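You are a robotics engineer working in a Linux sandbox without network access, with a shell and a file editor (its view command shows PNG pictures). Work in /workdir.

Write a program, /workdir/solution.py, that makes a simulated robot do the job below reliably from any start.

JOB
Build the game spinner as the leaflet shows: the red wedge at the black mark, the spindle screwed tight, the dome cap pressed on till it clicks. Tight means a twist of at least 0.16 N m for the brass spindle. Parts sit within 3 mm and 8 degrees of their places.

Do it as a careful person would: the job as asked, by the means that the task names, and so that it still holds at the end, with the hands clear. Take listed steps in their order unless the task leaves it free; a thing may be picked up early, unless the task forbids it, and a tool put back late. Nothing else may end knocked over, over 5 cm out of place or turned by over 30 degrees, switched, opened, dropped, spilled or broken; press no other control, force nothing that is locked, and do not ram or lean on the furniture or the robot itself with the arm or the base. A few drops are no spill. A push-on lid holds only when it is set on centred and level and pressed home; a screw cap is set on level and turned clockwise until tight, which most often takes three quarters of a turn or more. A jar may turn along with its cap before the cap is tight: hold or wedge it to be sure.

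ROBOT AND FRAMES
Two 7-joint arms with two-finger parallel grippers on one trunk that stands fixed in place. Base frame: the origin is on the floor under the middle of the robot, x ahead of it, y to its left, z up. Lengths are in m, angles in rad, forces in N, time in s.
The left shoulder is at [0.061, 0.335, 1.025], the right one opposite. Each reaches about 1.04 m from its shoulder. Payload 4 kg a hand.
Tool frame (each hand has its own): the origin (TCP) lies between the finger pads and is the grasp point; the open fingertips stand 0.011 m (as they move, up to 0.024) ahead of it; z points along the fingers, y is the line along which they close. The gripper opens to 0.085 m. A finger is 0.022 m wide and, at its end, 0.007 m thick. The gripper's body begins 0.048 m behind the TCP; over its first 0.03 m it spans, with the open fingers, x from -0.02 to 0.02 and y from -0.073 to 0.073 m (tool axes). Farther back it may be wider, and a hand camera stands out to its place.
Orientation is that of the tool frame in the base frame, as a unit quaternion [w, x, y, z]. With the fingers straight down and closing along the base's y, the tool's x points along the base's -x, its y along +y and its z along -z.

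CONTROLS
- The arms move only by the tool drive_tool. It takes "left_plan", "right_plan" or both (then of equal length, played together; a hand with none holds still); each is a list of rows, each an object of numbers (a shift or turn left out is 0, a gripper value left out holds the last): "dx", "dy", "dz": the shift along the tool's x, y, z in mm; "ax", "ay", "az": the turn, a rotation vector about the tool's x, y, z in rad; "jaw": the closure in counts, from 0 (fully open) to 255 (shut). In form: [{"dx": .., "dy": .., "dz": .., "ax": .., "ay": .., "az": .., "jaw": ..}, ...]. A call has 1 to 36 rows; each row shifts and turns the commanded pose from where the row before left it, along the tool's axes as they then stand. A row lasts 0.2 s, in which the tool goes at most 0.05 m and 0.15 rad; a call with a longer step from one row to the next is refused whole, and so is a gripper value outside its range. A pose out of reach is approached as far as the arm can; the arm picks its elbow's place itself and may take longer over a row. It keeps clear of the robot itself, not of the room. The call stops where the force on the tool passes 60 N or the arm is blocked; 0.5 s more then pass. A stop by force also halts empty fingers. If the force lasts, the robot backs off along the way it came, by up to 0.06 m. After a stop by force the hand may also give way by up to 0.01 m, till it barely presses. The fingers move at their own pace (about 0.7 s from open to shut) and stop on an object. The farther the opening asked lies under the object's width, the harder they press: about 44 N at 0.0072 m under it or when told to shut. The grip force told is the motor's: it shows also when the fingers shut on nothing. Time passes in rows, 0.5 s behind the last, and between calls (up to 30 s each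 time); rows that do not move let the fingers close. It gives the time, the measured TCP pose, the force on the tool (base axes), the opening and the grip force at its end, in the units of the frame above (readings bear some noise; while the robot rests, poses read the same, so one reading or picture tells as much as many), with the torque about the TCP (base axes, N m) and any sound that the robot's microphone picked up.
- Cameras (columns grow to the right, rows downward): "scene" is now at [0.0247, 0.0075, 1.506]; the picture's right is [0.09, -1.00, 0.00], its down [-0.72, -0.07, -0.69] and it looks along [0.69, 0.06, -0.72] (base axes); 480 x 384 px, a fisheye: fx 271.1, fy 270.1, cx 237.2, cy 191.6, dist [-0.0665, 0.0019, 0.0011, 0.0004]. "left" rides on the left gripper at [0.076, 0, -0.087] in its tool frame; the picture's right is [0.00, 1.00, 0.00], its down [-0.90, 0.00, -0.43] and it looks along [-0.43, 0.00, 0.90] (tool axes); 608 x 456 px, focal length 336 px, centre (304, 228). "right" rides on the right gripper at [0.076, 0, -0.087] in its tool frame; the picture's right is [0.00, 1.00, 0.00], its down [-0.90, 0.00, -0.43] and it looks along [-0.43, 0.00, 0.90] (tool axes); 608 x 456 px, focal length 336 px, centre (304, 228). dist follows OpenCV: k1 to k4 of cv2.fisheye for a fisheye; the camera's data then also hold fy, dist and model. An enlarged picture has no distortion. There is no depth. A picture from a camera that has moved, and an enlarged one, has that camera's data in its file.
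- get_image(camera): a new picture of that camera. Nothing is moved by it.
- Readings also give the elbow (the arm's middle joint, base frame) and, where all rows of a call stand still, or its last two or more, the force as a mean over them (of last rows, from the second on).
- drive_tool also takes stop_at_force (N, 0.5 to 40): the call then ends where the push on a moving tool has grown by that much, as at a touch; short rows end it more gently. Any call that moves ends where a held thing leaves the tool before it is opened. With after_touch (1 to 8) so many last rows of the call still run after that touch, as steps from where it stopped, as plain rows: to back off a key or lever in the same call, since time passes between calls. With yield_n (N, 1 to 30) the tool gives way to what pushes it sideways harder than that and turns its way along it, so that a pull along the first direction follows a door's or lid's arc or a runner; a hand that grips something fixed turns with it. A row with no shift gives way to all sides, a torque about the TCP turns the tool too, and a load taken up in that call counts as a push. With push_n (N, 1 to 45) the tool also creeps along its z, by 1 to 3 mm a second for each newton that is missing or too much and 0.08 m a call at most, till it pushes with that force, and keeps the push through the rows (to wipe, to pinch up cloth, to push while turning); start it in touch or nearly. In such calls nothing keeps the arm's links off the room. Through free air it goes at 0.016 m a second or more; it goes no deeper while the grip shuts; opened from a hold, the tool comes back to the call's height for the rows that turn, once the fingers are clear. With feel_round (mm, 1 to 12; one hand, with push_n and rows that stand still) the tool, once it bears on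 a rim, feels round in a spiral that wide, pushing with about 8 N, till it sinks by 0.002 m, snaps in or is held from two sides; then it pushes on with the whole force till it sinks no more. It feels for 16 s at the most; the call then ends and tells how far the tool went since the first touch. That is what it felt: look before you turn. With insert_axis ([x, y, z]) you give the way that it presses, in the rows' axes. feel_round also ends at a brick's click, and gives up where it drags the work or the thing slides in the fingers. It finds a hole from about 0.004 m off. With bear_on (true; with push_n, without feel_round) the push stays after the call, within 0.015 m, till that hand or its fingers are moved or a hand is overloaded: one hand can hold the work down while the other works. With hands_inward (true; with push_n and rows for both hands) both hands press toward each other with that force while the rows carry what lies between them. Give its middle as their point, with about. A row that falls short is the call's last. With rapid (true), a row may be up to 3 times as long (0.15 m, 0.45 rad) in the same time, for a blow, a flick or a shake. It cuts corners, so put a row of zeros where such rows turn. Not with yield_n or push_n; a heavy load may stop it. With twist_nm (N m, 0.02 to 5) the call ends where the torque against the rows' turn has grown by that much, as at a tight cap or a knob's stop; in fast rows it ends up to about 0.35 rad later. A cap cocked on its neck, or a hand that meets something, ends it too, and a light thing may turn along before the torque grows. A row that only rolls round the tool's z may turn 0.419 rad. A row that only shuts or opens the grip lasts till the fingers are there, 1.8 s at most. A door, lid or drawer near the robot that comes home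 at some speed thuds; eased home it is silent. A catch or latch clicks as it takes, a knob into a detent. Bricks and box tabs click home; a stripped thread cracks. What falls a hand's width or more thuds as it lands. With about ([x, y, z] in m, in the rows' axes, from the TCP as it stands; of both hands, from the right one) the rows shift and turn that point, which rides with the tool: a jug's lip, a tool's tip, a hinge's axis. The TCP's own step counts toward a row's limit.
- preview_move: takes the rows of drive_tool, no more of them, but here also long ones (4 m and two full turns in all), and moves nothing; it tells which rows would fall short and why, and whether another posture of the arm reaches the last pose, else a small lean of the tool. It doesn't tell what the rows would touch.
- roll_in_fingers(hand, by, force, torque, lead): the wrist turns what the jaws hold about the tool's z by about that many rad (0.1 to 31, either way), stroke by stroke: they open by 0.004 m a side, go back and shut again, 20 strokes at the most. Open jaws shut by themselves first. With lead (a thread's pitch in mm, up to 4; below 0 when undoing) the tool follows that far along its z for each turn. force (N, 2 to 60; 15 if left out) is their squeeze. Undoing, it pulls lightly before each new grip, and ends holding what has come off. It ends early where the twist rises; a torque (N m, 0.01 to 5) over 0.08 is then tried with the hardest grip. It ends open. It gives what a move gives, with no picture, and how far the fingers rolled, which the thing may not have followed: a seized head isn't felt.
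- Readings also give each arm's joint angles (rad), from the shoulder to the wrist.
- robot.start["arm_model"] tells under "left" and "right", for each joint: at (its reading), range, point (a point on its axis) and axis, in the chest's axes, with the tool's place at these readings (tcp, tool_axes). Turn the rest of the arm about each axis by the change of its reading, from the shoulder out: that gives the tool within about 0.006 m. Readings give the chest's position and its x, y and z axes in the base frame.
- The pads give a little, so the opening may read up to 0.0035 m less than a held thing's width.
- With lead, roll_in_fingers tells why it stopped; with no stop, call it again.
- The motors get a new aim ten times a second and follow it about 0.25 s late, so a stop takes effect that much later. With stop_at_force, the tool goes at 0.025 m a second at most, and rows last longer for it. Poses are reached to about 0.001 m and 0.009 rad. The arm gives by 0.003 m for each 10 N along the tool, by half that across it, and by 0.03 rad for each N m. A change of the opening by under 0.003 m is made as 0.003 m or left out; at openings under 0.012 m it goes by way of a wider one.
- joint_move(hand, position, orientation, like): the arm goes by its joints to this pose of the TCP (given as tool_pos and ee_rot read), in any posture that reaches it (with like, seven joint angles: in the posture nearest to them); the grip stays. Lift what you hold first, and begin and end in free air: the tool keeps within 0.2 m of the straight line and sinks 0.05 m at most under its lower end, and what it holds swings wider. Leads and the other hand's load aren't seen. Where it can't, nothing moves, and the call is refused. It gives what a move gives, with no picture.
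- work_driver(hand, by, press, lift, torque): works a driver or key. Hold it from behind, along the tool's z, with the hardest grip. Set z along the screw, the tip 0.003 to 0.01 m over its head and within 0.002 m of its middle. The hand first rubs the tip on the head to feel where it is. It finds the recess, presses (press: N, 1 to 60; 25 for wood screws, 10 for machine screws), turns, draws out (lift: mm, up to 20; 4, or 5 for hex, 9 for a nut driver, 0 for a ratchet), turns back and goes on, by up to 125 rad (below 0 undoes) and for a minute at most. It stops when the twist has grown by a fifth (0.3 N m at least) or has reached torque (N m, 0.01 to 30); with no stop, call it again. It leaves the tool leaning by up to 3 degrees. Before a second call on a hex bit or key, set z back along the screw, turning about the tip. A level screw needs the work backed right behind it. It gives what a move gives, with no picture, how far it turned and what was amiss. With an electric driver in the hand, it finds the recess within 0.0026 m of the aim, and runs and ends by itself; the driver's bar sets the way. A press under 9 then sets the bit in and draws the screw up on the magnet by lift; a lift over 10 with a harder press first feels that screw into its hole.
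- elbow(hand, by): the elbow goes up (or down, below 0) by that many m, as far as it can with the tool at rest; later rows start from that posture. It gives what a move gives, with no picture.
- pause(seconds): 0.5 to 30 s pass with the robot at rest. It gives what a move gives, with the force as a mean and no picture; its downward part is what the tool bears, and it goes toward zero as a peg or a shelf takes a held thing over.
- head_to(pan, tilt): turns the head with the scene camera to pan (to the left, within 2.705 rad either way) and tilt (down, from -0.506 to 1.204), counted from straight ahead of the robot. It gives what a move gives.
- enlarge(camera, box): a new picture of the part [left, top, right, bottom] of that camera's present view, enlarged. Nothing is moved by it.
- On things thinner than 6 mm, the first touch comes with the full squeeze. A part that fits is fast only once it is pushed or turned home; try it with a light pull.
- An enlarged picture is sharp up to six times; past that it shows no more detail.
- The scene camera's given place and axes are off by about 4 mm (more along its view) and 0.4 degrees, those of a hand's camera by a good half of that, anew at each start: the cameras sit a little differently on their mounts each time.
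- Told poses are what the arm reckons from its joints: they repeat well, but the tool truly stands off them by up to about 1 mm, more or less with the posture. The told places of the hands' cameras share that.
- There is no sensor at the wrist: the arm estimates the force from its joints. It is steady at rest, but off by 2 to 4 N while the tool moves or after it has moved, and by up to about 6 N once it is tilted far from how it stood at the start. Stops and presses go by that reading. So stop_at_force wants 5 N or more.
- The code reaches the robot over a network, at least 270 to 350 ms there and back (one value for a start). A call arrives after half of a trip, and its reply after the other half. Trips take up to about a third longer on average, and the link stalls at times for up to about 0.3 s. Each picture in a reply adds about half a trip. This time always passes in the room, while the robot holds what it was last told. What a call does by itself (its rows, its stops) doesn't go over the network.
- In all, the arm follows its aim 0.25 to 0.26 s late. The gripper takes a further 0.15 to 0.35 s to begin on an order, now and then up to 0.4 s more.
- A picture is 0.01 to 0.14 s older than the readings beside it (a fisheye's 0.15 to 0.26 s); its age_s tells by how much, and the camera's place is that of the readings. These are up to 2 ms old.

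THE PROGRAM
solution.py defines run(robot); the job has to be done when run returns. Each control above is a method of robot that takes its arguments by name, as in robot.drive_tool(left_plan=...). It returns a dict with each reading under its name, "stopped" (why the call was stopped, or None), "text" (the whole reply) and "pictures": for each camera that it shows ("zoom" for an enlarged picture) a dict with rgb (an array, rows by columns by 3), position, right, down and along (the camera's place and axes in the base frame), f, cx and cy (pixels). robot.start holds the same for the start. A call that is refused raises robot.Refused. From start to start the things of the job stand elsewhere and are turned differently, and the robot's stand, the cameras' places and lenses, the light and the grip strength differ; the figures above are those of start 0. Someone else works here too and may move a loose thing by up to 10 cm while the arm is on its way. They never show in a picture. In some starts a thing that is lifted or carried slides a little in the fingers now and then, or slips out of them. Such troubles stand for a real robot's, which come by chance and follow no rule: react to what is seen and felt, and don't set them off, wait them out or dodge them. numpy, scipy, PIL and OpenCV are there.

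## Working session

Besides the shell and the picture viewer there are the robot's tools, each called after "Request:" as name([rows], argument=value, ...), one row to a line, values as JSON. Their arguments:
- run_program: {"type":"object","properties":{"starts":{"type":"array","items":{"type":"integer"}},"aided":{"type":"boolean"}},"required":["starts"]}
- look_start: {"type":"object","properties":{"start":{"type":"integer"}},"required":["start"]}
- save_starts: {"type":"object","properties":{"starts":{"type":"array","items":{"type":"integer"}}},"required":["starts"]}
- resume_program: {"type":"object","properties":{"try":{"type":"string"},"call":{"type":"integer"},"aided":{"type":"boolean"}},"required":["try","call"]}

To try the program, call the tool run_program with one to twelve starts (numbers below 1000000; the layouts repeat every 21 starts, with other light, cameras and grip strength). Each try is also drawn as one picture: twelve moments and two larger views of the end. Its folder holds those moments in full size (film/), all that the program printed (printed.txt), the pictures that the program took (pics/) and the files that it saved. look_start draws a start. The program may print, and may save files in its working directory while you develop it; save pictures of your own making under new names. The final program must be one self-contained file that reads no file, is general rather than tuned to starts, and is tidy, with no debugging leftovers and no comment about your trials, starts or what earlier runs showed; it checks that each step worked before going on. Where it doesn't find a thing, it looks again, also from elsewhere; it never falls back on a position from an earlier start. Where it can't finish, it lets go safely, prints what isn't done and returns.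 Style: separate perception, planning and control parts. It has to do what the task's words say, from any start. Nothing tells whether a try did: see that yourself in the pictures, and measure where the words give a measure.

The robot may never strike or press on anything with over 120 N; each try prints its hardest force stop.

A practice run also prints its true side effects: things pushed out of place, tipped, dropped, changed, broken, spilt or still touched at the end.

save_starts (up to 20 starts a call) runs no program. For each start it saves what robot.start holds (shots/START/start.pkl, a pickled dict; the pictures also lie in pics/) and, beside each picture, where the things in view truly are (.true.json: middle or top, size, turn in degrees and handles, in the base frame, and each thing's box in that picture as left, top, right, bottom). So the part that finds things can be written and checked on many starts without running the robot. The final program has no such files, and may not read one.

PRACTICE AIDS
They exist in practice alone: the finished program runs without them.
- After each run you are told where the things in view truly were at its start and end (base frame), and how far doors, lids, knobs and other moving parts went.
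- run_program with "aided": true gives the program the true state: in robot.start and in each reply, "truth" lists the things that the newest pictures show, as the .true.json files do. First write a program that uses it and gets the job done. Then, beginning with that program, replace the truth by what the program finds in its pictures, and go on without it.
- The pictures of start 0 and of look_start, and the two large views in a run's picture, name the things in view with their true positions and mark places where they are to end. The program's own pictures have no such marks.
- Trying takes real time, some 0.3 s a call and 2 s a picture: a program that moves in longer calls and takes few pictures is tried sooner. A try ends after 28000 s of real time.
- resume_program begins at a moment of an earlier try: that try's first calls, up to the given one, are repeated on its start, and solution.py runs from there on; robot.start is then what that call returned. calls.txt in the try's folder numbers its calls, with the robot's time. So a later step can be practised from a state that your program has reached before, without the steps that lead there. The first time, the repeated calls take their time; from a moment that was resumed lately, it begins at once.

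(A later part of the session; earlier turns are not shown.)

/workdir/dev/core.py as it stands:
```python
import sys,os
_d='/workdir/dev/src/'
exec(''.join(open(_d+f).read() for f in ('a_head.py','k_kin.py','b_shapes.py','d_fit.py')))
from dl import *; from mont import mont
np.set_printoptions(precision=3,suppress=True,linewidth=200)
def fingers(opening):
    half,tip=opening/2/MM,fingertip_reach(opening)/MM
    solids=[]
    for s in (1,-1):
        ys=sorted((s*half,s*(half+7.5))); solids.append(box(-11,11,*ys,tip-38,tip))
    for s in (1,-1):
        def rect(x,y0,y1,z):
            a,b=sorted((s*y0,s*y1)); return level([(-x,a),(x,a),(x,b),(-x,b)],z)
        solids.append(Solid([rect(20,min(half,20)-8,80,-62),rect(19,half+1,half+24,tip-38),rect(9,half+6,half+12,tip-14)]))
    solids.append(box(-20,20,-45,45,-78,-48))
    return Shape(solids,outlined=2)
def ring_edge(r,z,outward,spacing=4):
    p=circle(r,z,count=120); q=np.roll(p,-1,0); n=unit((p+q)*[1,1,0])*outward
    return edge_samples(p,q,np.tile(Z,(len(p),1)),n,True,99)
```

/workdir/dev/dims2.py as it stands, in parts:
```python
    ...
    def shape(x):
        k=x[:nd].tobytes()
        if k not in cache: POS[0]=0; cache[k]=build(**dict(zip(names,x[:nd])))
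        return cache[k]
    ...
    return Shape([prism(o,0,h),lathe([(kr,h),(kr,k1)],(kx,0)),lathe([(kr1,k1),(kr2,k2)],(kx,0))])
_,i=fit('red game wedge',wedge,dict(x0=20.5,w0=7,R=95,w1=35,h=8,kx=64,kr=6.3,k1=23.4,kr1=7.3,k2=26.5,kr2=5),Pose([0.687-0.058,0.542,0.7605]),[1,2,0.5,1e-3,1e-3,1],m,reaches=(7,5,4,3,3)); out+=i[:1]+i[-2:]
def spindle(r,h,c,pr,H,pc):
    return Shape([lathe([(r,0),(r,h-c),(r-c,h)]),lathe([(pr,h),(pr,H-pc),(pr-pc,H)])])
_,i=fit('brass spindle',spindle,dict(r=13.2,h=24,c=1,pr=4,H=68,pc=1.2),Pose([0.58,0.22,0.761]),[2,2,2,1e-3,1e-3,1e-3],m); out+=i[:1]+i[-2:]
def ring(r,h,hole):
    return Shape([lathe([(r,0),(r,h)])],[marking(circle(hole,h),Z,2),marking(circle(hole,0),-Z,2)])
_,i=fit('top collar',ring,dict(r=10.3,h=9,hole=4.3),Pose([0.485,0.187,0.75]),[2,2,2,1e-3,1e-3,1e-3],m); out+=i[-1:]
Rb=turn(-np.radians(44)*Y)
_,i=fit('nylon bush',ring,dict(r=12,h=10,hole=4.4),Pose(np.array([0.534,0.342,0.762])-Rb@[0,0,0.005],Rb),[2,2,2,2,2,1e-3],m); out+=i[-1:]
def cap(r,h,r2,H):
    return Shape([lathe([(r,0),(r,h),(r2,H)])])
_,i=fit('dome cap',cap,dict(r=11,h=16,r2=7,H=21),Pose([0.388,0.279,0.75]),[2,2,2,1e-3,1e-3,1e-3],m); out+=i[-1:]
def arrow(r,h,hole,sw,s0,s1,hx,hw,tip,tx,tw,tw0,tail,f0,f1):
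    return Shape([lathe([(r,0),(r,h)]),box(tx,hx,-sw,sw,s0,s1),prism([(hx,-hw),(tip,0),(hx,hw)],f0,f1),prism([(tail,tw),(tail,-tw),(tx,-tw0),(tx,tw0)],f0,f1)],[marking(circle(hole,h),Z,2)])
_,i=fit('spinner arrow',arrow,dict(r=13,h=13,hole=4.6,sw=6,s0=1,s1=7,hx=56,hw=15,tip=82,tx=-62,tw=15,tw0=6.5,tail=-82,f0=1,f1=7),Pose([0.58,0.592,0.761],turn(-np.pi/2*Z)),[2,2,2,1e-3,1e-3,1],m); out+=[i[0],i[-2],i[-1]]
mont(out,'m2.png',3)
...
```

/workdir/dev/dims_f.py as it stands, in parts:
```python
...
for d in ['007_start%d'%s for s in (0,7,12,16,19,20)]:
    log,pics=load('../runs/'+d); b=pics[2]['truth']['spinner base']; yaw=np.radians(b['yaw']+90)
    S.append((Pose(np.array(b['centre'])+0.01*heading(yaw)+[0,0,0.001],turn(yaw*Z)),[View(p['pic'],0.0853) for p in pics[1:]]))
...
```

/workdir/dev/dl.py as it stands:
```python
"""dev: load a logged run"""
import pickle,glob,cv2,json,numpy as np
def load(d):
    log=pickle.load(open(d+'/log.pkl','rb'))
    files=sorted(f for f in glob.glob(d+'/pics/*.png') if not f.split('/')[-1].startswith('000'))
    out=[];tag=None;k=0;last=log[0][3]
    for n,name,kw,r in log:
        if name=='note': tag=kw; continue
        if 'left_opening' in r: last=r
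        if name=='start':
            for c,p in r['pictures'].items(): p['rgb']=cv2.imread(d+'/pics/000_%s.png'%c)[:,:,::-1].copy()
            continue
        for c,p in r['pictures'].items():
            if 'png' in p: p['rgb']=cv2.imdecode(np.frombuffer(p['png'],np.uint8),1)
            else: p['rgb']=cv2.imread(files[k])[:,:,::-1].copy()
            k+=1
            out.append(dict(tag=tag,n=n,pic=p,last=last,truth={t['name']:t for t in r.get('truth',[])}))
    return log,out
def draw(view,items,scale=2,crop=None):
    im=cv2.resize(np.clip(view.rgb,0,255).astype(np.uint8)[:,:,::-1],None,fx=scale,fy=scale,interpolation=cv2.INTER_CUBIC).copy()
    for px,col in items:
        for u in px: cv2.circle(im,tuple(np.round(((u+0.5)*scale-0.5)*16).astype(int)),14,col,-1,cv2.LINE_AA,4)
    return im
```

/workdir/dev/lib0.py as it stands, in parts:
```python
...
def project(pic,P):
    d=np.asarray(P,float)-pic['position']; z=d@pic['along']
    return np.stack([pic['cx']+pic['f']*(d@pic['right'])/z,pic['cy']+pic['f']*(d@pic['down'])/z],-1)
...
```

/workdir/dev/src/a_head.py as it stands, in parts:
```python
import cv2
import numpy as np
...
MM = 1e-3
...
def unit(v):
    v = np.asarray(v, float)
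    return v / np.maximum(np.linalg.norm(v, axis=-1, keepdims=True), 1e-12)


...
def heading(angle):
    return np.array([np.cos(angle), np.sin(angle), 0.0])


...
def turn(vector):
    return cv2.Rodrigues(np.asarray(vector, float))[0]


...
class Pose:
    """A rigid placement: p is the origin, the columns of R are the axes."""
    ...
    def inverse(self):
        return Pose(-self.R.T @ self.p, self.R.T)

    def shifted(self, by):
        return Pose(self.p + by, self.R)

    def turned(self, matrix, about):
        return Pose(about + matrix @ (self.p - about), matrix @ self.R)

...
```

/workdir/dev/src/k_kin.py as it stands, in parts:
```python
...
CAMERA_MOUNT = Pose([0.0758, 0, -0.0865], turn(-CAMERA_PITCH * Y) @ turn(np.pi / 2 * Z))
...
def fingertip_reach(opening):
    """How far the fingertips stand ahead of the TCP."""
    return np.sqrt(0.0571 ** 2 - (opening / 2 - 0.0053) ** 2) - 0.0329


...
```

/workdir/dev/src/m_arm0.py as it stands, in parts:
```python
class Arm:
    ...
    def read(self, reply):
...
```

```bash
cd /workdir/dev; mkdir -p old; cp -r src old/src0; sed -i "s#_d='/workdir/dev/src/'#_d='/workdir/dev/old/src0/'#" core.py
cat > src/b_shapes.py <<'E'

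# --------------------------------------------------------------------------------------
# Shapes: convex solids, given in mm, and the edges that a camera sees of them
# --------------------------------------------------------------------------------------

def circle(radius, z=0.0, centre=(0, 0), count=36):
    angles = np.arange(count) * 2 * np.pi / count
    return np.column_stack([centre[0] + radius * np.cos(angles), centre[1] + radius * np.sin(angles),
                            np.full(count, z)])


def level(outline, z):
    return np.column_stack([outline, np.full(len(outline), z)])


def edge_pieces(starts, ends, first, second, sharp, spacing):
    """Rows of middle, extent, the two adjoining face normals and a flag for a visible crease."""
    counts = np.maximum(1, np.round(np.linalg.norm(ends - starts, axis=1) / spacing)).astype(int)
    index = np.repeat(np.arange(len(starts)), counts)
    number = np.concatenate([np.arange(n) + 0.5 for n in counts])[:, None]
    extent = ((ends - starts) / counts[:, None])[index]
    return np.column_stack([starts[index] + number * extent, extent, first[index], second[index],
                            np.broadcast_to(sharp, len(starts))[index]])


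def marking(loop, normal=Z, spacing=2.0):
    """A closed line that lies in a face: the mouth of a hole, a printed outline."""
    normals = np.tile(normal, (len(loop), 1))
    return edge_pieces(loop, np.roll(loop, -1, 0), normals, normals, True, spacing)


class Solid:
    """A convex solid through anticlockwise outlines at rising heights."""

    def __init__(self, outlines, spacing=2.0, creased=True):
        rings = np.array(outlines, float)
        onward = np.roll(rings, -1, 1)
        sides = unit(np.cross(onward[1:] - rings[:-1], rings[1:] - onward[:-1]))
        count = rings.shape[1]
        stack = np.concatenate([np.tile(-Z, (1, count, 1)), sides, np.tile(Z, (1, count, 1))])
        rims = rings, onward, stack[:-1], stack[1:]
        risers = rings[:-1], rings[1:], np.roll(sides, 1, 1), sides
        starts, ends, first, second = (np.concatenate([a.reshape(-1, 3), b.reshape(-1, 3)])
                                       for a, b in zip(rims, risers))
        sharp = creased & ((first * second).sum(1) < 0.75)
        self.edges = edge_pieces(starts, ends, first, second, sharp, spacing)
        self.corners = rings.reshape(-1, 3) * MM
        self.normals = np.concatenate([sides.reshape(-1, 3), [-Z, Z]])
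        self.offsets = (self.corners @ self.normals.T).max(0)

    def hides(self, points, eye, swell):
        """Which points have this solid, swollen by `swell`, between themselves and the eye."""
        depth = self.offsets + swell - points @ self.normals.T
        rate = (eye - points) @ self.normals.T
        crossing = depth / np.where(np.abs(rate) < 1e-12, 1e-12, rate)
        enter = np.where(rate < 0, crossing, 0).max(1)
        leave = np.where(rate >= 0, crossing, 1).min(1)
        return enter < leave

    def clearance(self, points):
        return (points @ self.normals.T - self.offsets).max(1)


def lathe(profile, centre=(0, 0), count=36, **options):
    return Solid([circle(radius, z, centre, count) for radius, z in profile], **options)


def prism(outline, bottom, top, **options):
    return Solid([level(outline, bottom), level(outline, top)], **options)


def rectangle(xs, ys):
    (x0, x1), (y0, y1) = sorted(xs), sorted(ys)
    return [(x0, y0), (x1, y0), (x1, y1), (x0, y1)]


def block(xs, ys, zs, **options):
    return prism(rectangle(xs, ys), *zs, **options)


class Shape:
    """A rigid thing. The first `outlined` solids and the markings give the edges to look for."""

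    def __init__(self, solids, markings=(), outlined=None):
        self.solids = solids
        edges = np.concatenate([solid.edges for solid in solids[:outlined]] + list(markings))
        self.points, self.extents = edges[:, :3] * MM, edges[:, 3:6] * MM
        self.first, self.second, self.sharp = edges[:, 6:9], edges[:, 9:12], edges[:, 12] > 0
        self.corners = np.concatenate([solid.corners for solid in solids])
        self.middle = (self.corners.min(0) + self.corners.max(0)) / 2
        self.radius = np.linalg.norm(self.corners - self.middle, axis=1).max()
        body = solids[0].corners
        self.body = 0.75 * body + 0.25 * body.mean(0)

    def hides(self, points, eye, swell):
        return np.any([solid.hides(points, eye, swell) for solid in self.solids], axis=0)

    def clearance(self, points):
        return np.min([solid.clearance(points) for solid in self.solids], axis=0)

    def seen_edges(self, eye):
        """Indices of the contours and creases that are seen from `eye`."""
        sight = eye - self.points
        first, second = (self.first * sight).sum(1) > 0, (self.second * sight).sum(1) > 0
        index = np.flatnonzero((first ^ second) | (self.sharp & first & second))
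        return index[~self.hides(self.points[index], eye, -0.12 * MM)]

E
cat > src/c_parts.py <<'E'

# --------------------------------------------------------------------------------------
# The kit and its leaflet. The base's frame lies in the wheel's middle, on the pockets'
# floor, with x pointing away from the black mark.
# --------------------------------------------------------------------------------------

BOARD_TOP, TABLE_TOP = -23 * MM, -34 * MM
HUB_TOP, STUD_TOP, PIN_TOP = 7 * MM, 21 * MM, 75 * MM
MARK = np.array([[-125.0, 13.2, 0.5], [-125.0, -13.2, 0.5], [-106.1, 0.0, 0.5]])

BASE = Shape([lathe([(20, 0), (20, 5.5), (18.5, 7)], count=48, spacing=3),
              block((-130, 110), (-110, 110), (-23, 0)),
              lathe([(103, 0), (103, 5)], count=24), lathe([(4, 7), (4, 21)], count=12)],
             [marking(circle(95.8, 5.2, count=180), spacing=4),
              marking(circle(103.1, 5.2, count=180), spacing=4), marking(MARK)], outlined=1)
BOARD = Shape([block((-165, 135), (-315, 315), (-34, -23), spacing=4)])


def wedge_shape():
    arc = np.linspace(-1, 1, 9) * np.arcsin(34.75 / 95.2)
    outline = np.concatenate([[(20.6, 6.6), (20.6, -6.6)], 95.2 * np.column_stack([np.cos(arc), np.sin(arc)])])
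    return Shape([prism(outline, 0.5, 7.4), lathe([(6.4, 7.4), (6.4, 24)], (64, 0), 24, creased=False),
                  lathe([(7.2, 24), (5, 27)], (64, 0), 24)])


def ring_shape(radius, height):
    return Shape([lathe([(radius, 0), (radius, height)])],
                 [marking(circle(4.5, height)), marking(circle(4.5, 0), -Z)])


def arrow_shape():
    return Shape([block((-62.7, 56.3), (-5.9, 5.9), (0.2, 4.7), creased=False), lathe([(13, 0), (13, 13)]),
                  prism([(56.3, -14.7), (81.9, 0), (56.3, 14.7)], 0.2, 4.7, creased=False),
                  prism([(-81.9, 14.7), (-81.9, -14.7), (-62.7, -6.1), (-62.7, 6.1)], 0.2, 4.7, creased=False)],
                 [marking(circle(4.5, 13))])


@dataclass(frozen=True, eq=False)
class Part:
    name: str
    kind: str               # wedge, spindle, ring, arrow or cap
    shape: Shape
    hue: tuple              # lowest and highest, in degrees; None for a colourless part
    shade: tuple            # range of saturation, or of brightness for a colourless part
    grip: tuple             # the cylinder that the jaws take: x, radius, bottom, top (mm)
    seat: Pose              # its place in the base's frame

    @property
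    def is_round(self):
        return self.kind not in ("wedge", "arrow")

    @property
    def grip_point(self):
        x, _, bottom, top = self.grip
        return np.array([x, 0, (bottom + top) / 2]) * MM

    @property
    def width(self):
        return 2 * self.grip[1] * MM


def seat(height, degrees=0):
    return Pose(height * MM * Z, turn(np.radians(degrees) * Z))


WEDGE = wedge_shape()
WEDGES = [Part(f"{colour} wedge", "wedge", WEDGE, hue, (saturation, 1), (64, 6.5, 8, 24), seat(0, degrees))
          for colour, hue, saturation, degrees in (
              ("purple", (250, 295), 0.35, 45), ("yellow", (40, 62), 0.62, 90),
              ("teal", (163, 192), 0.4, 135), ("red", (-18, 9), 0.55, 180),
              ("orange", (11, 33), 0.62, -135), ("blue", (197, 235), 0.45, -90),
              ("pink", (303, 340), 0.35, -45), ("green", (110, 160), 0.35, 0))]
SPINDLE = Part("spindle", "spindle",
               Shape([lathe([(13.3, 0), (13.3, 22.5), (11.8, 24)]), lathe([(4, 24), (4, 66.8), (2.8, 68)], count=24)],
                     [marking(circle(4.2, 0), -Z)]),
               (28, 58), (0.6, 1), (0, 13.2, 2, 22.5), seat(7))
BUSH = Part("bush", "ring", ring_shape(12, 10), None, (0.6, 3), (0, 12, 0, 10), seat(31))
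ARROW = Part("arrow", "arrow", arrow_shape(), None, (0, 0.33), (0, 13, 0, 13), seat(41, -90))
COLLAR = Part("collar", "ring", ring_shape(10.5, 9), None, (0.12, 0.75), (0, 10.5, 0, 9), seat(54))
CAP = Part("dome cap", "cap", Shape([lathe([(11, 0), (11, 15), (7, 20)])], [marking(circle(4.2, 0), -Z)]),
           (-18, 9), (0.55, 1), (0, 11, 0, 15), seat(63))
LEAFLET_ORDER = [SPINDLE, *WEDGES, BUSH, ARROW, COLLAR, CAP]

E
sed -i 's/^import cv2$/from dataclasses import dataclass\nfrom functools import lru_cache\n\nimport cv2/' src/a_head.py
python3 - <<'E'
s=open('src/k_kin.py').read()
s=s.replace("""    return np.sqrt(0.0571 ** 2 - (opening / 2 - 0.0053) ** 2) - 0.0329
""","""    return np.sqrt(0.0571 ** 2 - (opening / 2 - 0.0053) ** 2) - 0.0328


@lru_cache(maxsize=None)
def hand_shape(opening_mm):
    \"\"\"The gripper in the tool's frame: two pads, their links, the body and the camera.\"\"\"
    half, tip = opening_mm / 2, fingertip_reach(opening_mm * MM) / MM
    pads = [block((-11, 11), (side * half, side * (half + 6.8)), (tip - 37.5, tip), spacing=3) for side in (1, -1)]
    links = [Solid([level(rectangle((-x, x), (side * inner, side * outer)), z) for x, inner, outer, z in (
        (19.5, min(half, 22), max(half + 40, 62), -52), (14, half + 2, half + 26, tip - 37.5),
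        (8, half + 6, half + 11, tip - 14))], spacing=5) for side in (1, -1)]
    body = [block((-20, 20), (-73, 73), (-78, -48), spacing=8), lathe([(48, -330), (48, -135), (39, -78)], count=12, spacing=15),
            block((30, 96), (-24, 24), (-125, -93), spacing=8), block((30, 82), (-46, 46), (-175, -135), spacing=10)]
    return Shape(pads + links + body)
""")
open('src/k_kin.py','w').write(s)
E
cat > src/d_fit.py <<'E'

# --------------------------------------------------------------------------------------
# Perception: pictures, and the fitting of shapes to their edges
# --------------------------------------------------------------------------------------

class View:
    """One picture of the hand camera, with the tool's pose and opening at that moment."""

    def __init__(self, picture, opening, mount=CAMERA_MOUNT, balance=np.ones(3)):
        rgb = np.asarray(picture["rgb"], np.float32) * np.float32(balance)
        self.tone = cv2.GaussianBlur(rgb, (0, 0), 0.7) / max(np.percentile(rgb[::4, ::4].max(2), 80), 20)
        axes = Rotation.from_matrix(np.column_stack([picture[key] for key in ("right", "down", "along")]))
        self.tool = Pose(picture["position"], axes.as_matrix()) @ CAMERA_MOUNT.inverse()
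        self.camera = self.tool @ mount
        self.focal, self.centre = picture["f"], np.array([picture["cx"], picture["cy"]]) - 0.5
        self.size = np.array(rgb.shape[1::-1])
        self.fingers = hand_shape(round(opening / MM)).solids[:5]

    def project(self, points, camera=None):
        local = (camera or self.camera).inverse()(points)
        return self.centre + self.focal * local[..., :2] / np.maximum(local[..., 2:], 1e-3)

    def on_level(self, pixels, z):
        """Where the rays through these pixels meet the horizontal plane at height z."""
        rays = (np.asarray(pixels, float) - self.centre) / self.focal @ self.camera.R[:, :2].T + self.camera.z
        return self.camera.p + rays * (z - self.camera.p[2]) / np.minimum(rays[..., 2:], -0.05)

    def pixel_size(self, point):
        return max((np.asarray(point) - self.camera.p) @ self.camera.z, 0.05) / self.focal

    def shows(self, points, others=()):
        """Which points lie in the picture and are hidden neither by the hand nor by `others`."""
        pixels = self.project(points)
        shown = np.all((pixels >= 4) & (pixels <= self.size - 5), axis=-1)
        for solids, place in [(self.fingers, self.tool)] + [(shape.solids, place) for shape, place in others]:
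            back = place.inverse()
            for solid in solids:
                shown[shown] = ~solid.hides(back(points[shown]), back(self.camera.p), 0.6 * MM)
        return shown

    def sample(self, pixels):
        pixels = np.asarray(pixels, np.float32)
        values = cv2.remap(self.tone, pixels.reshape(len(pixels), -1, 2), None, cv2.INTER_LINEAR,
                           borderMode=cv2.BORDER_REPLICATE)
        return values.reshape(pixels.shape[:-1] + (3,))


def coloured_like(part, tones):
    """Which of these white-balanced tones can belong to the part."""
    hue, saturation, value = np.moveaxis(cv2.cvtColor(tones.reshape(len(tones), -1, 3), cv2.COLOR_RGB2HSV), 2, 0)
    low, high = part.shade
    if part.hue is None:
        like = (low <= value) & (value <= high) & (saturation * value < 0.07 + 0.15 * value)
    else:
        like = ((hue - part.hue[0]) % 360 < part.hue[1] - part.hue[0]) & (saturation > low) & (value > 0.12)
    return like.reshape(tones.shape[:-1])


class Outline:
    """The edges of a shape that a view should show: place on the shape, pixel, normal, length."""

    def __init__(self, view, shape, pose, others=()):
        index = shape.seen_edges(pose.inverse()(view.camera.p))
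        shown = view.shows(pose(shape.points[index]), others)
        self.share = shown.mean() if len(index) else 0.0
        self.view, self.points = view, shape.points[index[shown]]
        self.pixels = view.project(pose(self.points))
        along = view.project(pose(self.points + 0.1 * shape.extents[index[shown]])) - self.pixels
        self.normals = unit(along)[:, ::-1] * [1, -1]
        self.pixel_size = view.pixel_size(pose(shape.middle))
        self.lengths = 10 * np.linalg.norm(along, axis=1) * self.pixel_size / MM

    def __len__(self):
        return len(self.points)

    def match(self, reach):
        """Looks along each normal, `reach` far, for the likeliest edge in the picture."""
        self.reach = reach = max(reach / self.pixel_size, 2.0)
        step = max(0.5, reach / 24)
        offsets = np.arange(-reach - 2 * step, reach + 2.01 * step, step)
        line = self.pixels[:, None] + offsets[None, :, None] * self.normals[:, None]
        sideways = 1.5 * (self.normals[:, ::-1] * [1, -1])[:, None]
        left, middle, right = (self.view.sample(line + k * sideways) for k in (-1, 0, 1))
        profile = (left + middle + right) / 3
        slope = np.linalg.norm(profile[:, 2:] - profile[:, :-2], axis=2) / (2 * step)
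        askew = np.linalg.norm(right - left, axis=2)[:, 2:-2] / 3
        before, here, after, offsets = slope[:, :-2], slope[:, 1:-1], slope[:, 2:], offsets[2:-2]
        strength = ((here >= before) & (here > after)) * np.maximum(here - askew, 0)
        merit = np.sqrt(np.minimum(strength, 0.15)) * np.exp(-0.5 * (offsets / (0.7 * reach)) ** 2)
        best = np.arange(len(self)), merit.argmax(1)
        curve = np.maximum(2 * here[best] - before[best] - after[best], 1e-6)
        self.offsets = offsets[best[1]] + step * np.clip(0.5 * (after[best] - before[best]) / curve, -0.5, 0.5)
        self.found = self.pixels + self.offsets[:, None] * self.normals
        self.weights = self.lengths * np.clip((strength[best] - 0.006) / 0.03, 0, 1)
        return self

    def misses(self, pose, camera=None):
        """Distances to the matched edges, in units of the expected scatter."""
        gaps = ((self.view.project(pose(self.points), camera) - self.found) * self.normals).sum(1)
        return gaps / (self.reach / 3)


def solve(residuals, values, weights, rounds=4):
    """Robust Gauss-Newton. The values count in units of their prior spread around zero."""
    identity = np.eye(len(values))
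    for _ in range(rounds):
        now = residuals(values)
        slopes = np.column_stack([(residuals(values + step) - now) / 1e-4 for step in 1e-4 * identity])
        trust = 0.1 * weights / (1 + now ** 2) ** 2
        values = values - np.linalg.solve(slopes.T @ (trust[:, None] * slopes) + identity,
                                          slopes.T @ (trust * now) + values)
    return values


def refine(views, shape, start, spread, others=(), reaches=(3, 1.5, 0.8, 0.4), axes=np.eye(3)):
    """Fits a pose near `start`. `spread` is what shift (mm) and turn (rad) along `axes` to expect."""
    spread = np.array(spread) * [MM, MM, MM, 1, 1, 1]
    pivot = start(shape.middle)

    def placed(values):
        shift, twist = (values * spread).reshape(2, 3) @ axes.T
        return start.turned(turn(twist), pivot).shifted(shift)

    values = np.zeros(6)
    for reach in reaches:
        outlines = [Outline(view, shape, placed(values), others) for view in views]
        outlines = [outline.match(reach * MM) for outline in outlines if len(outline) > 5]
        if outlines:
            values = solve(lambda v: np.concatenate([outline.misses(placed(v)) for outline in outlines]),
                           values, np.concatenate([outline.weights for outline in outlines]))
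    return placed(values)


def edge_support(view, shape, pose, others=(), least_share=0.3):
    """The share of the shape's visible edges that the picture bears out."""
    outline = Outline(view, shape, pose, others)
    if len(outline) < 8 or outline.share < least_share:
        return 0.0
    outline.match(0.6 * MM)
    close = np.abs(outline.offsets) < max(0.35 * MM / outline.pixel_size, 0.9)
    return float(outline.weights @ close / outline.lengths.sum())


def support(view, part, pose, others=()):
    """How well edges and colour together bear out that the part is at this pose (0 to 1)."""
    body = pose(part.shape.body)
    body = body[view.shows(body, others)]
    if len(body) < 3:
        return 0.0
    colour = coloured_like(part, view.sample(view.project(body))).mean()
    return edge_support(view, part.shape, pose, others) * min(1.0, colour / 0.6)

E
cat > core2.py <<'E'
import sys,os,glob
_d='/workdir/dev/src/'
_skip=('m_arm0.py',)
exec(compile(''.join(open(_d+f).read() for f in ['a_head.py','b_shapes.py','c_parts.py','k_kin.py','d_fit.py']+[f for f in ('e_find.py','f_plan.py','m_arm.py','n_eye.py','p_job.py') if os.path.exists(_d+f)]),'solution_src','exec'))
from dl import *; from mont import mont
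np.set_printoptions(precision=3,suppress=True,linewidth=200)
TN={'spindle':'brass spindle','bush':'nylon bush','arrow':'spinner arrow','collar':'top collar','dome cap':'dome cap'}
def tname(p): return TN.get(p.name,p.name.replace(' wedge',' game wedge'))
def start_truth(s):
    th={}
    for k in (s%21,s%21+21):
        for f in glob.glob(f'/workdir/shots/{k}/pics/*.true.json'):
            for t in json.load(open(f))['things']: th[t['name']]=t
    if s%21==19: th['nylon bush']=dict(centre=[0.805,0.286,0.755],yaw=0,tilt=0)
    return th
def true_base(th):
    b=th['spinner base']; yaw=np.radians(b['yaw']+90)
    return Pose(np.array(b['centre'])+0.01*heading(yaw)+[0,0,0.001],turn(yaw*Z))
def true_pose(part,th):
    t=th[tname(part)]; R=turn(np.radians(t['yaw']+(90 if part.kind=='wedge' else 0))*Z)
    return Pose(np.array(t['centre'])-R@part.shape.middle,R)
def show(view,items=(),scale=1,text=None):
    im=np.clip(view.tone*190,0,255).astype(np.uint8)[:,:,::-1]
    im=cv2.resize(im,None,fx=scale,fy=scale,interpolation=cv2.INTER_CUBIC).copy()
    for it in items:
        px=Outline(view,it[0],it[1]).pixels
        for u in px: cv2.circle(im,tuple(np.round(((u+0.5)*scale-0.5)*16).astype(int)),12,it[2] if len(it)>2 else (0,255,0),-1,cv2.LINE_AA,4)
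    return im
E
cat > colstat.py <<'E'
from core2 import *
D={}
for s in range(40):
    st=pickle.load(open(f'../shots/{s}/start.pkl','rb')); th=start_truth(s); B=true_base(th)
    v=View(st['pictures']['left'],0.0853)
    P=B(circle(60,0,count=8)*MM); P=P[v.shows(P)]
    w=np.median(v.sample(v.project(P)),0); v=View(st['pictures']['left'],0.0853,balance=w.mean()/w)
    D.setdefault('white',[]).append([*(w/w.mean()),w.mean()])
    def add(n,P):
        P=P[v.shows(P)]
        if len(P)>2: D.setdefault(n,[]).append(np.median(cv2.cvtColor(v.sample(v.project(P))[None],cv2.COLOR_RGB2HSV)[0],0))
    for p in LEAFLET_ORDER:
        if tname(p) in th:
            pose=true_pose(p,th); t=th[tname(p)]
            if p.kind=='spindle' and t['tilt']>10:
                continue
            add(p.name,pose(p.shape.body))
    add('board',B(np.array([[-140,-120,-23],[-100,120,-23],[-80,200,-23],[-80,-220,-23],[40,220,-23]])*MM))
    add('table',B(np.array([[-240,200,-34],[-200,120,-34],[-260,150,-34],[-300,100,-34]])*MM))
for k,a in D.items():
    a=np.array(a)
    if k in('red wedge','dome cap'): a[:,0]=(a[:,0]+180)%360-180
    print('%-14s'%k,len(a),a.min(0).round(2),np.median(a,0).round(2),a.max(0).round(2))
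E
python3 colstat.py
```

```text
white          40 [0.93 0.99 0.87 0.96] [1.   1.01 0.99 1.05] [1.14 1.03 1.06 1.12]
spindle        2 [35.78  0.67  0.66] [37.99  0.69  0.69] [40.2   0.71  0.72]
yellow wedge   29 [44.88  0.59  0.86] [47.2   0.73  1.07] [55.43  0.83  1.19]
red wedge      39 [-3.22  0.52  0.64] [-2.    0.72  0.73] [179.69   0.82   0.83]
orange wedge   40 [17.36  0.64  0.83] [20.69  0.81  0.95] [22.36  0.89  1.03]
blue wedge     39 [210.35   0.33   0.41] [213.54   0.72   0.79] [220.24   0.82   0.85]
pink wedge     39 [321.2    0.32   0.35] [325.54   0.6    0.99] [330.92   0.66   1.08]
bush           34 [26.56  0.    0.79] [70.01  0.01  1.03] [297.28   0.06   1.22]
arrow          40 [23.8   0.14  0.11] [36.73  0.27  0.19] [42.62  0.43  0.35]
collar         30 [42.67  0.02  0.33] [215.05   0.06   0.66] [245.39   0.15   0.78]
dome cap       22 [-4.48  0.6   0.48] [-2.45  0.71  0.66] [6.09 0.79 0.83]
board          40 [34.97  0.33  0.74] [36.81  0.38  0.89] [40.66  0.43  0.95]
table          39 [60.51  0.    0.86] [187.47   0.02   0.97] [209.9    0.06   1.01]
purple wedge   31 [261.08   0.37   0.59] [265.94   0.55   0.68] [268.5    0.6    0.77]
teal wedge     13 [175.66   0.48   0.6 ] [178.65   0.79   0.75] [180.61   0.84   0.83]
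green wedge    17 [129.31   0.4    0.28] [139.93   0.62   0.69] [143.63   0.67   0.79]
```

```bash
cd /workdir/dev; ls -la . src; cat src/a_head.py src/b_shapes.py
```

```text
.:
total 6120
drwxr-xr-x 4 agent agent    4096 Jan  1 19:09 .
drwxr-xr-x 7 agent agent    4096 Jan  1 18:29 ..
-rwxr-xr-x 1 agent agent      55 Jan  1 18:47 build.sh
-rw-r--r-- 1 agent agent    1178 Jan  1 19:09 colstat.py
-rw-r--r-- 1 agent agent     944 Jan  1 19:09 core.py
-rw-r--r-- 1 agent agent    1614 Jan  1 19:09 core2.py
-rw-r--r-- 1 agent agent     976 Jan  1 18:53 devlog.py
-rw-r--r-- 1 agent agent    5531 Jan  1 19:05 dims2.py
-rw-r--r-- 1 agent agent    4485 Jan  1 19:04 dims3.py
-rw-r--r-- 1 agent agent    2940 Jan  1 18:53 dims_base.py
-rw-r--r-- 1 agent agent    2398 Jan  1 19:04 dims_f.py
-rw-r--r-- 1 agent agent    1181 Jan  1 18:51 dl.py
-rw-r--r-- 1 agent agent    1149 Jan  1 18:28 dump.py
-rw-r--r-- 1 agent agent    1973 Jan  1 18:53 exp_dims.py
-rw-r--r-- 1 agent agent    1503 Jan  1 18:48 exp_survey.py
-rw-r--r-- 1 agent agent    2386 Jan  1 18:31 lib0.py
-rw-r--r-- 1 agent agent 2185298 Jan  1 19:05 m.png
-rw-r--r-- 1 agent agent 3985176 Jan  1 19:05 m2.png
-rw-r--r-- 1 agent agent     838 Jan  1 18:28 mont.py
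-rw-r--r-- 1 agent agent     278 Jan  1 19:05 mount0.pkl
drwxr-xr-x 3 agent agent    4096 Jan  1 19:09 old
drwxr-xr-x 2 agent agent    4096 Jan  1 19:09 src
-rw-r--r-- 1 agent agent     467 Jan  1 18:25 tools_dump.py

src:
total 40
drwxr-xr-x 2 agent agent 4096 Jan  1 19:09 .
drwxr-xr-x 4 agent agent 4096 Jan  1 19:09 ..
-rw-r--r-- 1 agent agent 2123 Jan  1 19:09 a_head.py
-rw-r--r-- 1 agent agent 4962 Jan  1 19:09 b_shapes.py
-rw-r--r-- 1 agent agent 4007 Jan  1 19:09 c_parts.py
-rw-r--r-- 1 agent agent 7938 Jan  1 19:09 d_fit.py
-rw-r--r-- 1 agent agent 3532 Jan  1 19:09 k_kin.py
-rw-r--r-- 1 agent agent 2178 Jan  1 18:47 m_arm0.py
from dataclasses import dataclass
from functools import lru_cache

import cv2
import numpy as np
from scipy.spatial.transform import Rotation

MM = 1e-3
X, Y, Z = np.eye(3)


# --------------------------------------------------------------------------------------
# Geometry
# --------------------------------------------------------------------------------------

def unit(v):
    v = np.asarray(v, float)
    return v / np.maximum(np.linalg.norm(v, axis=-1, keepdims=True), 1e-12)


def flat(v):
    return np.array([v[0], v[1], 0.0])


def heading(angle):
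    return np.array([np.cos(angle), np.sin(angle), 0.0])


def azimuth(v):
    return float(np.arctan2(v[1], v[0]))


def wrap(angle):
    return (angle + np.pi) % (2 * np.pi) - np.pi


def between(a, b):
    return float(np.arccos(np.clip(unit(a) @ unit(b), -1, 1)))


def turn(vector):
    return cv2.Rodrigues(np.asarray(vector, float))[0]


def turn_vector(matrix):
    return Rotation.from_matrix(matrix).as_rotvec()


def swing(a, b):
    """The shortest turn that takes direction a to direction b."""
    axis = np.cross(a, b)
    if np.linalg.norm(axis) < 1e-9:
        axis = np.cross(a, X if abs(unit(a)[0]) < 0.9 else Y)
    return turn(unit(axis) * between(a, b))


class Pose:
    """A rigid placement: p is the origin, the columns of R are the axes."""

    def __init__(self, p=(0, 0, 0), R=np.eye(3)):
        self.p, self.R = np.array(p, float), np.array(R, float)

    def __matmul__(self, other):
        return Pose(self.p + self.R @ other.p, self.R @ other.R)

    def __call__(self, points):
        return np.asarray(points, float) @ self.R.T + self.p

    def inverse(self):
        return Pose(-self.R.T @ self.p, self.R.T)

    def shifted(self, by):
        return Pose(self.p + by, self.R)

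    def turned(self, matrix, about):
        return Pose(about + matrix @ (self.p - about), matrix @ self.R)

    x = property(lambda self: self.R[:, 0])
    y = property(lambda self: self.R[:, 1])
    z = property(lambda self: self.R[:, 2])
    yaw = property(lambda self: azimuth(self.x))
    tilt = property(lambda self: between(self.z, Z))


# --------------------------------------------------------------------------------------
# Shapes: convex solids, given in mm, and the edges that a camera sees of them
# --------------------------------------------------------------------------------------

def circle(radius, z=0.0, centre=(0, 0), count=36):
    angles = np.arange(count) * 2 * np.pi / count
    return np.column_stack([centre[0] + radius * np.cos(angles), centre[1] + radius * np.sin(angles),
                            np.full(count, z)])


def level(outline, z):
    return np.column_stack([outline, np.full(len(outline), z)])


def edge_pieces(starts, ends, first, second, sharp, spacing):
    """Rows of middle, extent, the two adjoining face normals and a flag for a visible crease."""
    counts = np.maximum(1, np.round(np.linalg.norm(ends - starts, axis=1) / spacing)).astype(int)
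    index = np.repeat(np.arange(len(starts)), counts)
    number = np.concatenate([np.arange(n) + 0.5 for n in counts])[:, None]
    extent = ((ends - starts) / counts[:, None])[index]
    return np.column_stack([starts[index] + number * extent, extent, first[index], second[index],
                            np.broadcast_to(sharp, len(starts))[index]])


def marking(loop, normal=Z, spacing=2.0):
    """A closed line that lies in a face: the mouth of a hole, a printed outline."""
    normals = np.tile(normal, (len(loop), 1))
    return edge_pieces(loop, np.roll(loop, -1, 0), normals, normals, True, spacing)


class Solid:
    """A convex solid through anticlockwise outlines at rising heights."""

    def __init__(self, outlines, spacing=2.0, creased=True):
        rings = np.array(outlines, float)
        onward = np.roll(rings, -1, 1)
        sides = unit(np.cross(onward[1:] - rings[:-1], rings[1:] - onward[:-1]))
        count = rings.shape[1]
        stack = np.concatenate([np.tile(-Z, (1, count, 1)), sides, np.tile(Z, (1, count, 1))])
        rims = rings, onward, stack[:-1], stack[1:]
        risers = rings[:-1], rings[1:], np.roll(sides, 1, 1), sides
        starts, ends, first, second = (np.concatenate([a.reshape(-1, 3), b.reshape(-1, 3)])
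                                       for a, b in zip(rims, risers))
        sharp = creased & ((first * second).sum(1) < 0.75)
        self.edges = edge_pieces(starts, ends, first, second, sharp, spacing)
        self.corners = rings.reshape(-1, 3) * MM
        self.normals = np.concatenate([sides.reshape(-1, 3), [-Z, Z]])
        self.offsets = (self.corners @ self.normals.T).max(0)

    def hides(self, points, eye, swell):
        """Which points have this solid, swollen by `swell`, between themselves and the eye."""
        depth = self.offsets + swell - points @ self.normals.T
        rate = (eye - points) @ self.normals.T
        crossing = depth / np.where(np.abs(rate) < 1e-12, 1e-12, rate)
        enter = np.where(rate < 0, crossing, 0).max(1)
        leave = np.where(rate >= 0, crossing, 1).min(1)
        return enter < leave

    def clearance(self, points):
        return (points @ self.normals.T - self.offsets).max(1)


def lathe(profile, centre=(0, 0), count=36, **options):
    return Solid([circle(radius, z, centre, count) for radius, z in profile], **options)


def prism(outline, bottom, top, **options):
    return Solid([level(outline, bottom), level(outline, top)], **options)


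def rectangle(xs, ys):
    (x0, x1), (y0, y1) = sorted(xs), sorted(ys)
    return [(x0, y0), (x1, y0), (x1, y1), (x0, y1)]


def block(xs, ys, zs, **options):
    return prism(rectangle(xs, ys), *zs, **options)


class Shape:
    """A rigid thing. The first `outlined` solids and the markings give the edges to look for."""

    def __init__(self, solids, markings=(), outlined=None):
        self.solids = solids
        edges = np.concatenate([solid.edges for solid in solids[:outlined]] + list(markings))
        self.points, self.extents = edges[:, :3] * MM, edges[:, 3:6] * MM
        self.first, self.second, self.sharp = edges[:, 6:9], edges[:, 9:12], edges[:, 12] > 0
        self.corners = np.concatenate([solid.corners for solid in solids])
        self.middle = (self.corners.min(0) + self.corners.max(0)) / 2
        self.radius = np.linalg.norm(self.corners - self.middle, axis=1).max()
        body = solids[0].corners
        self.body = 0.75 * body + 0.25 * body.mean(0)

    def hides(self, points, eye, swell):
        return np.any([solid.hides(points, eye, swell) for solid in self.solids], axis=0)

    def clearance(self, points):
        return np.min([solid.clearance(points) for solid in self.solids], axis=0)

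    def seen_edges(self, eye):
        """Indices of the contours and creases that are seen from `eye`."""
        sight = eye - self.points
        first, second = (self.first * sight).sum(1) > 0, (self.second * sight).sum(1) > 0
        index = np.flatnonzero((first ^ second) | (self.sharp & first & second))
        return index[~self.hides(self.points[index], eye, -0.12 * MM)]
```

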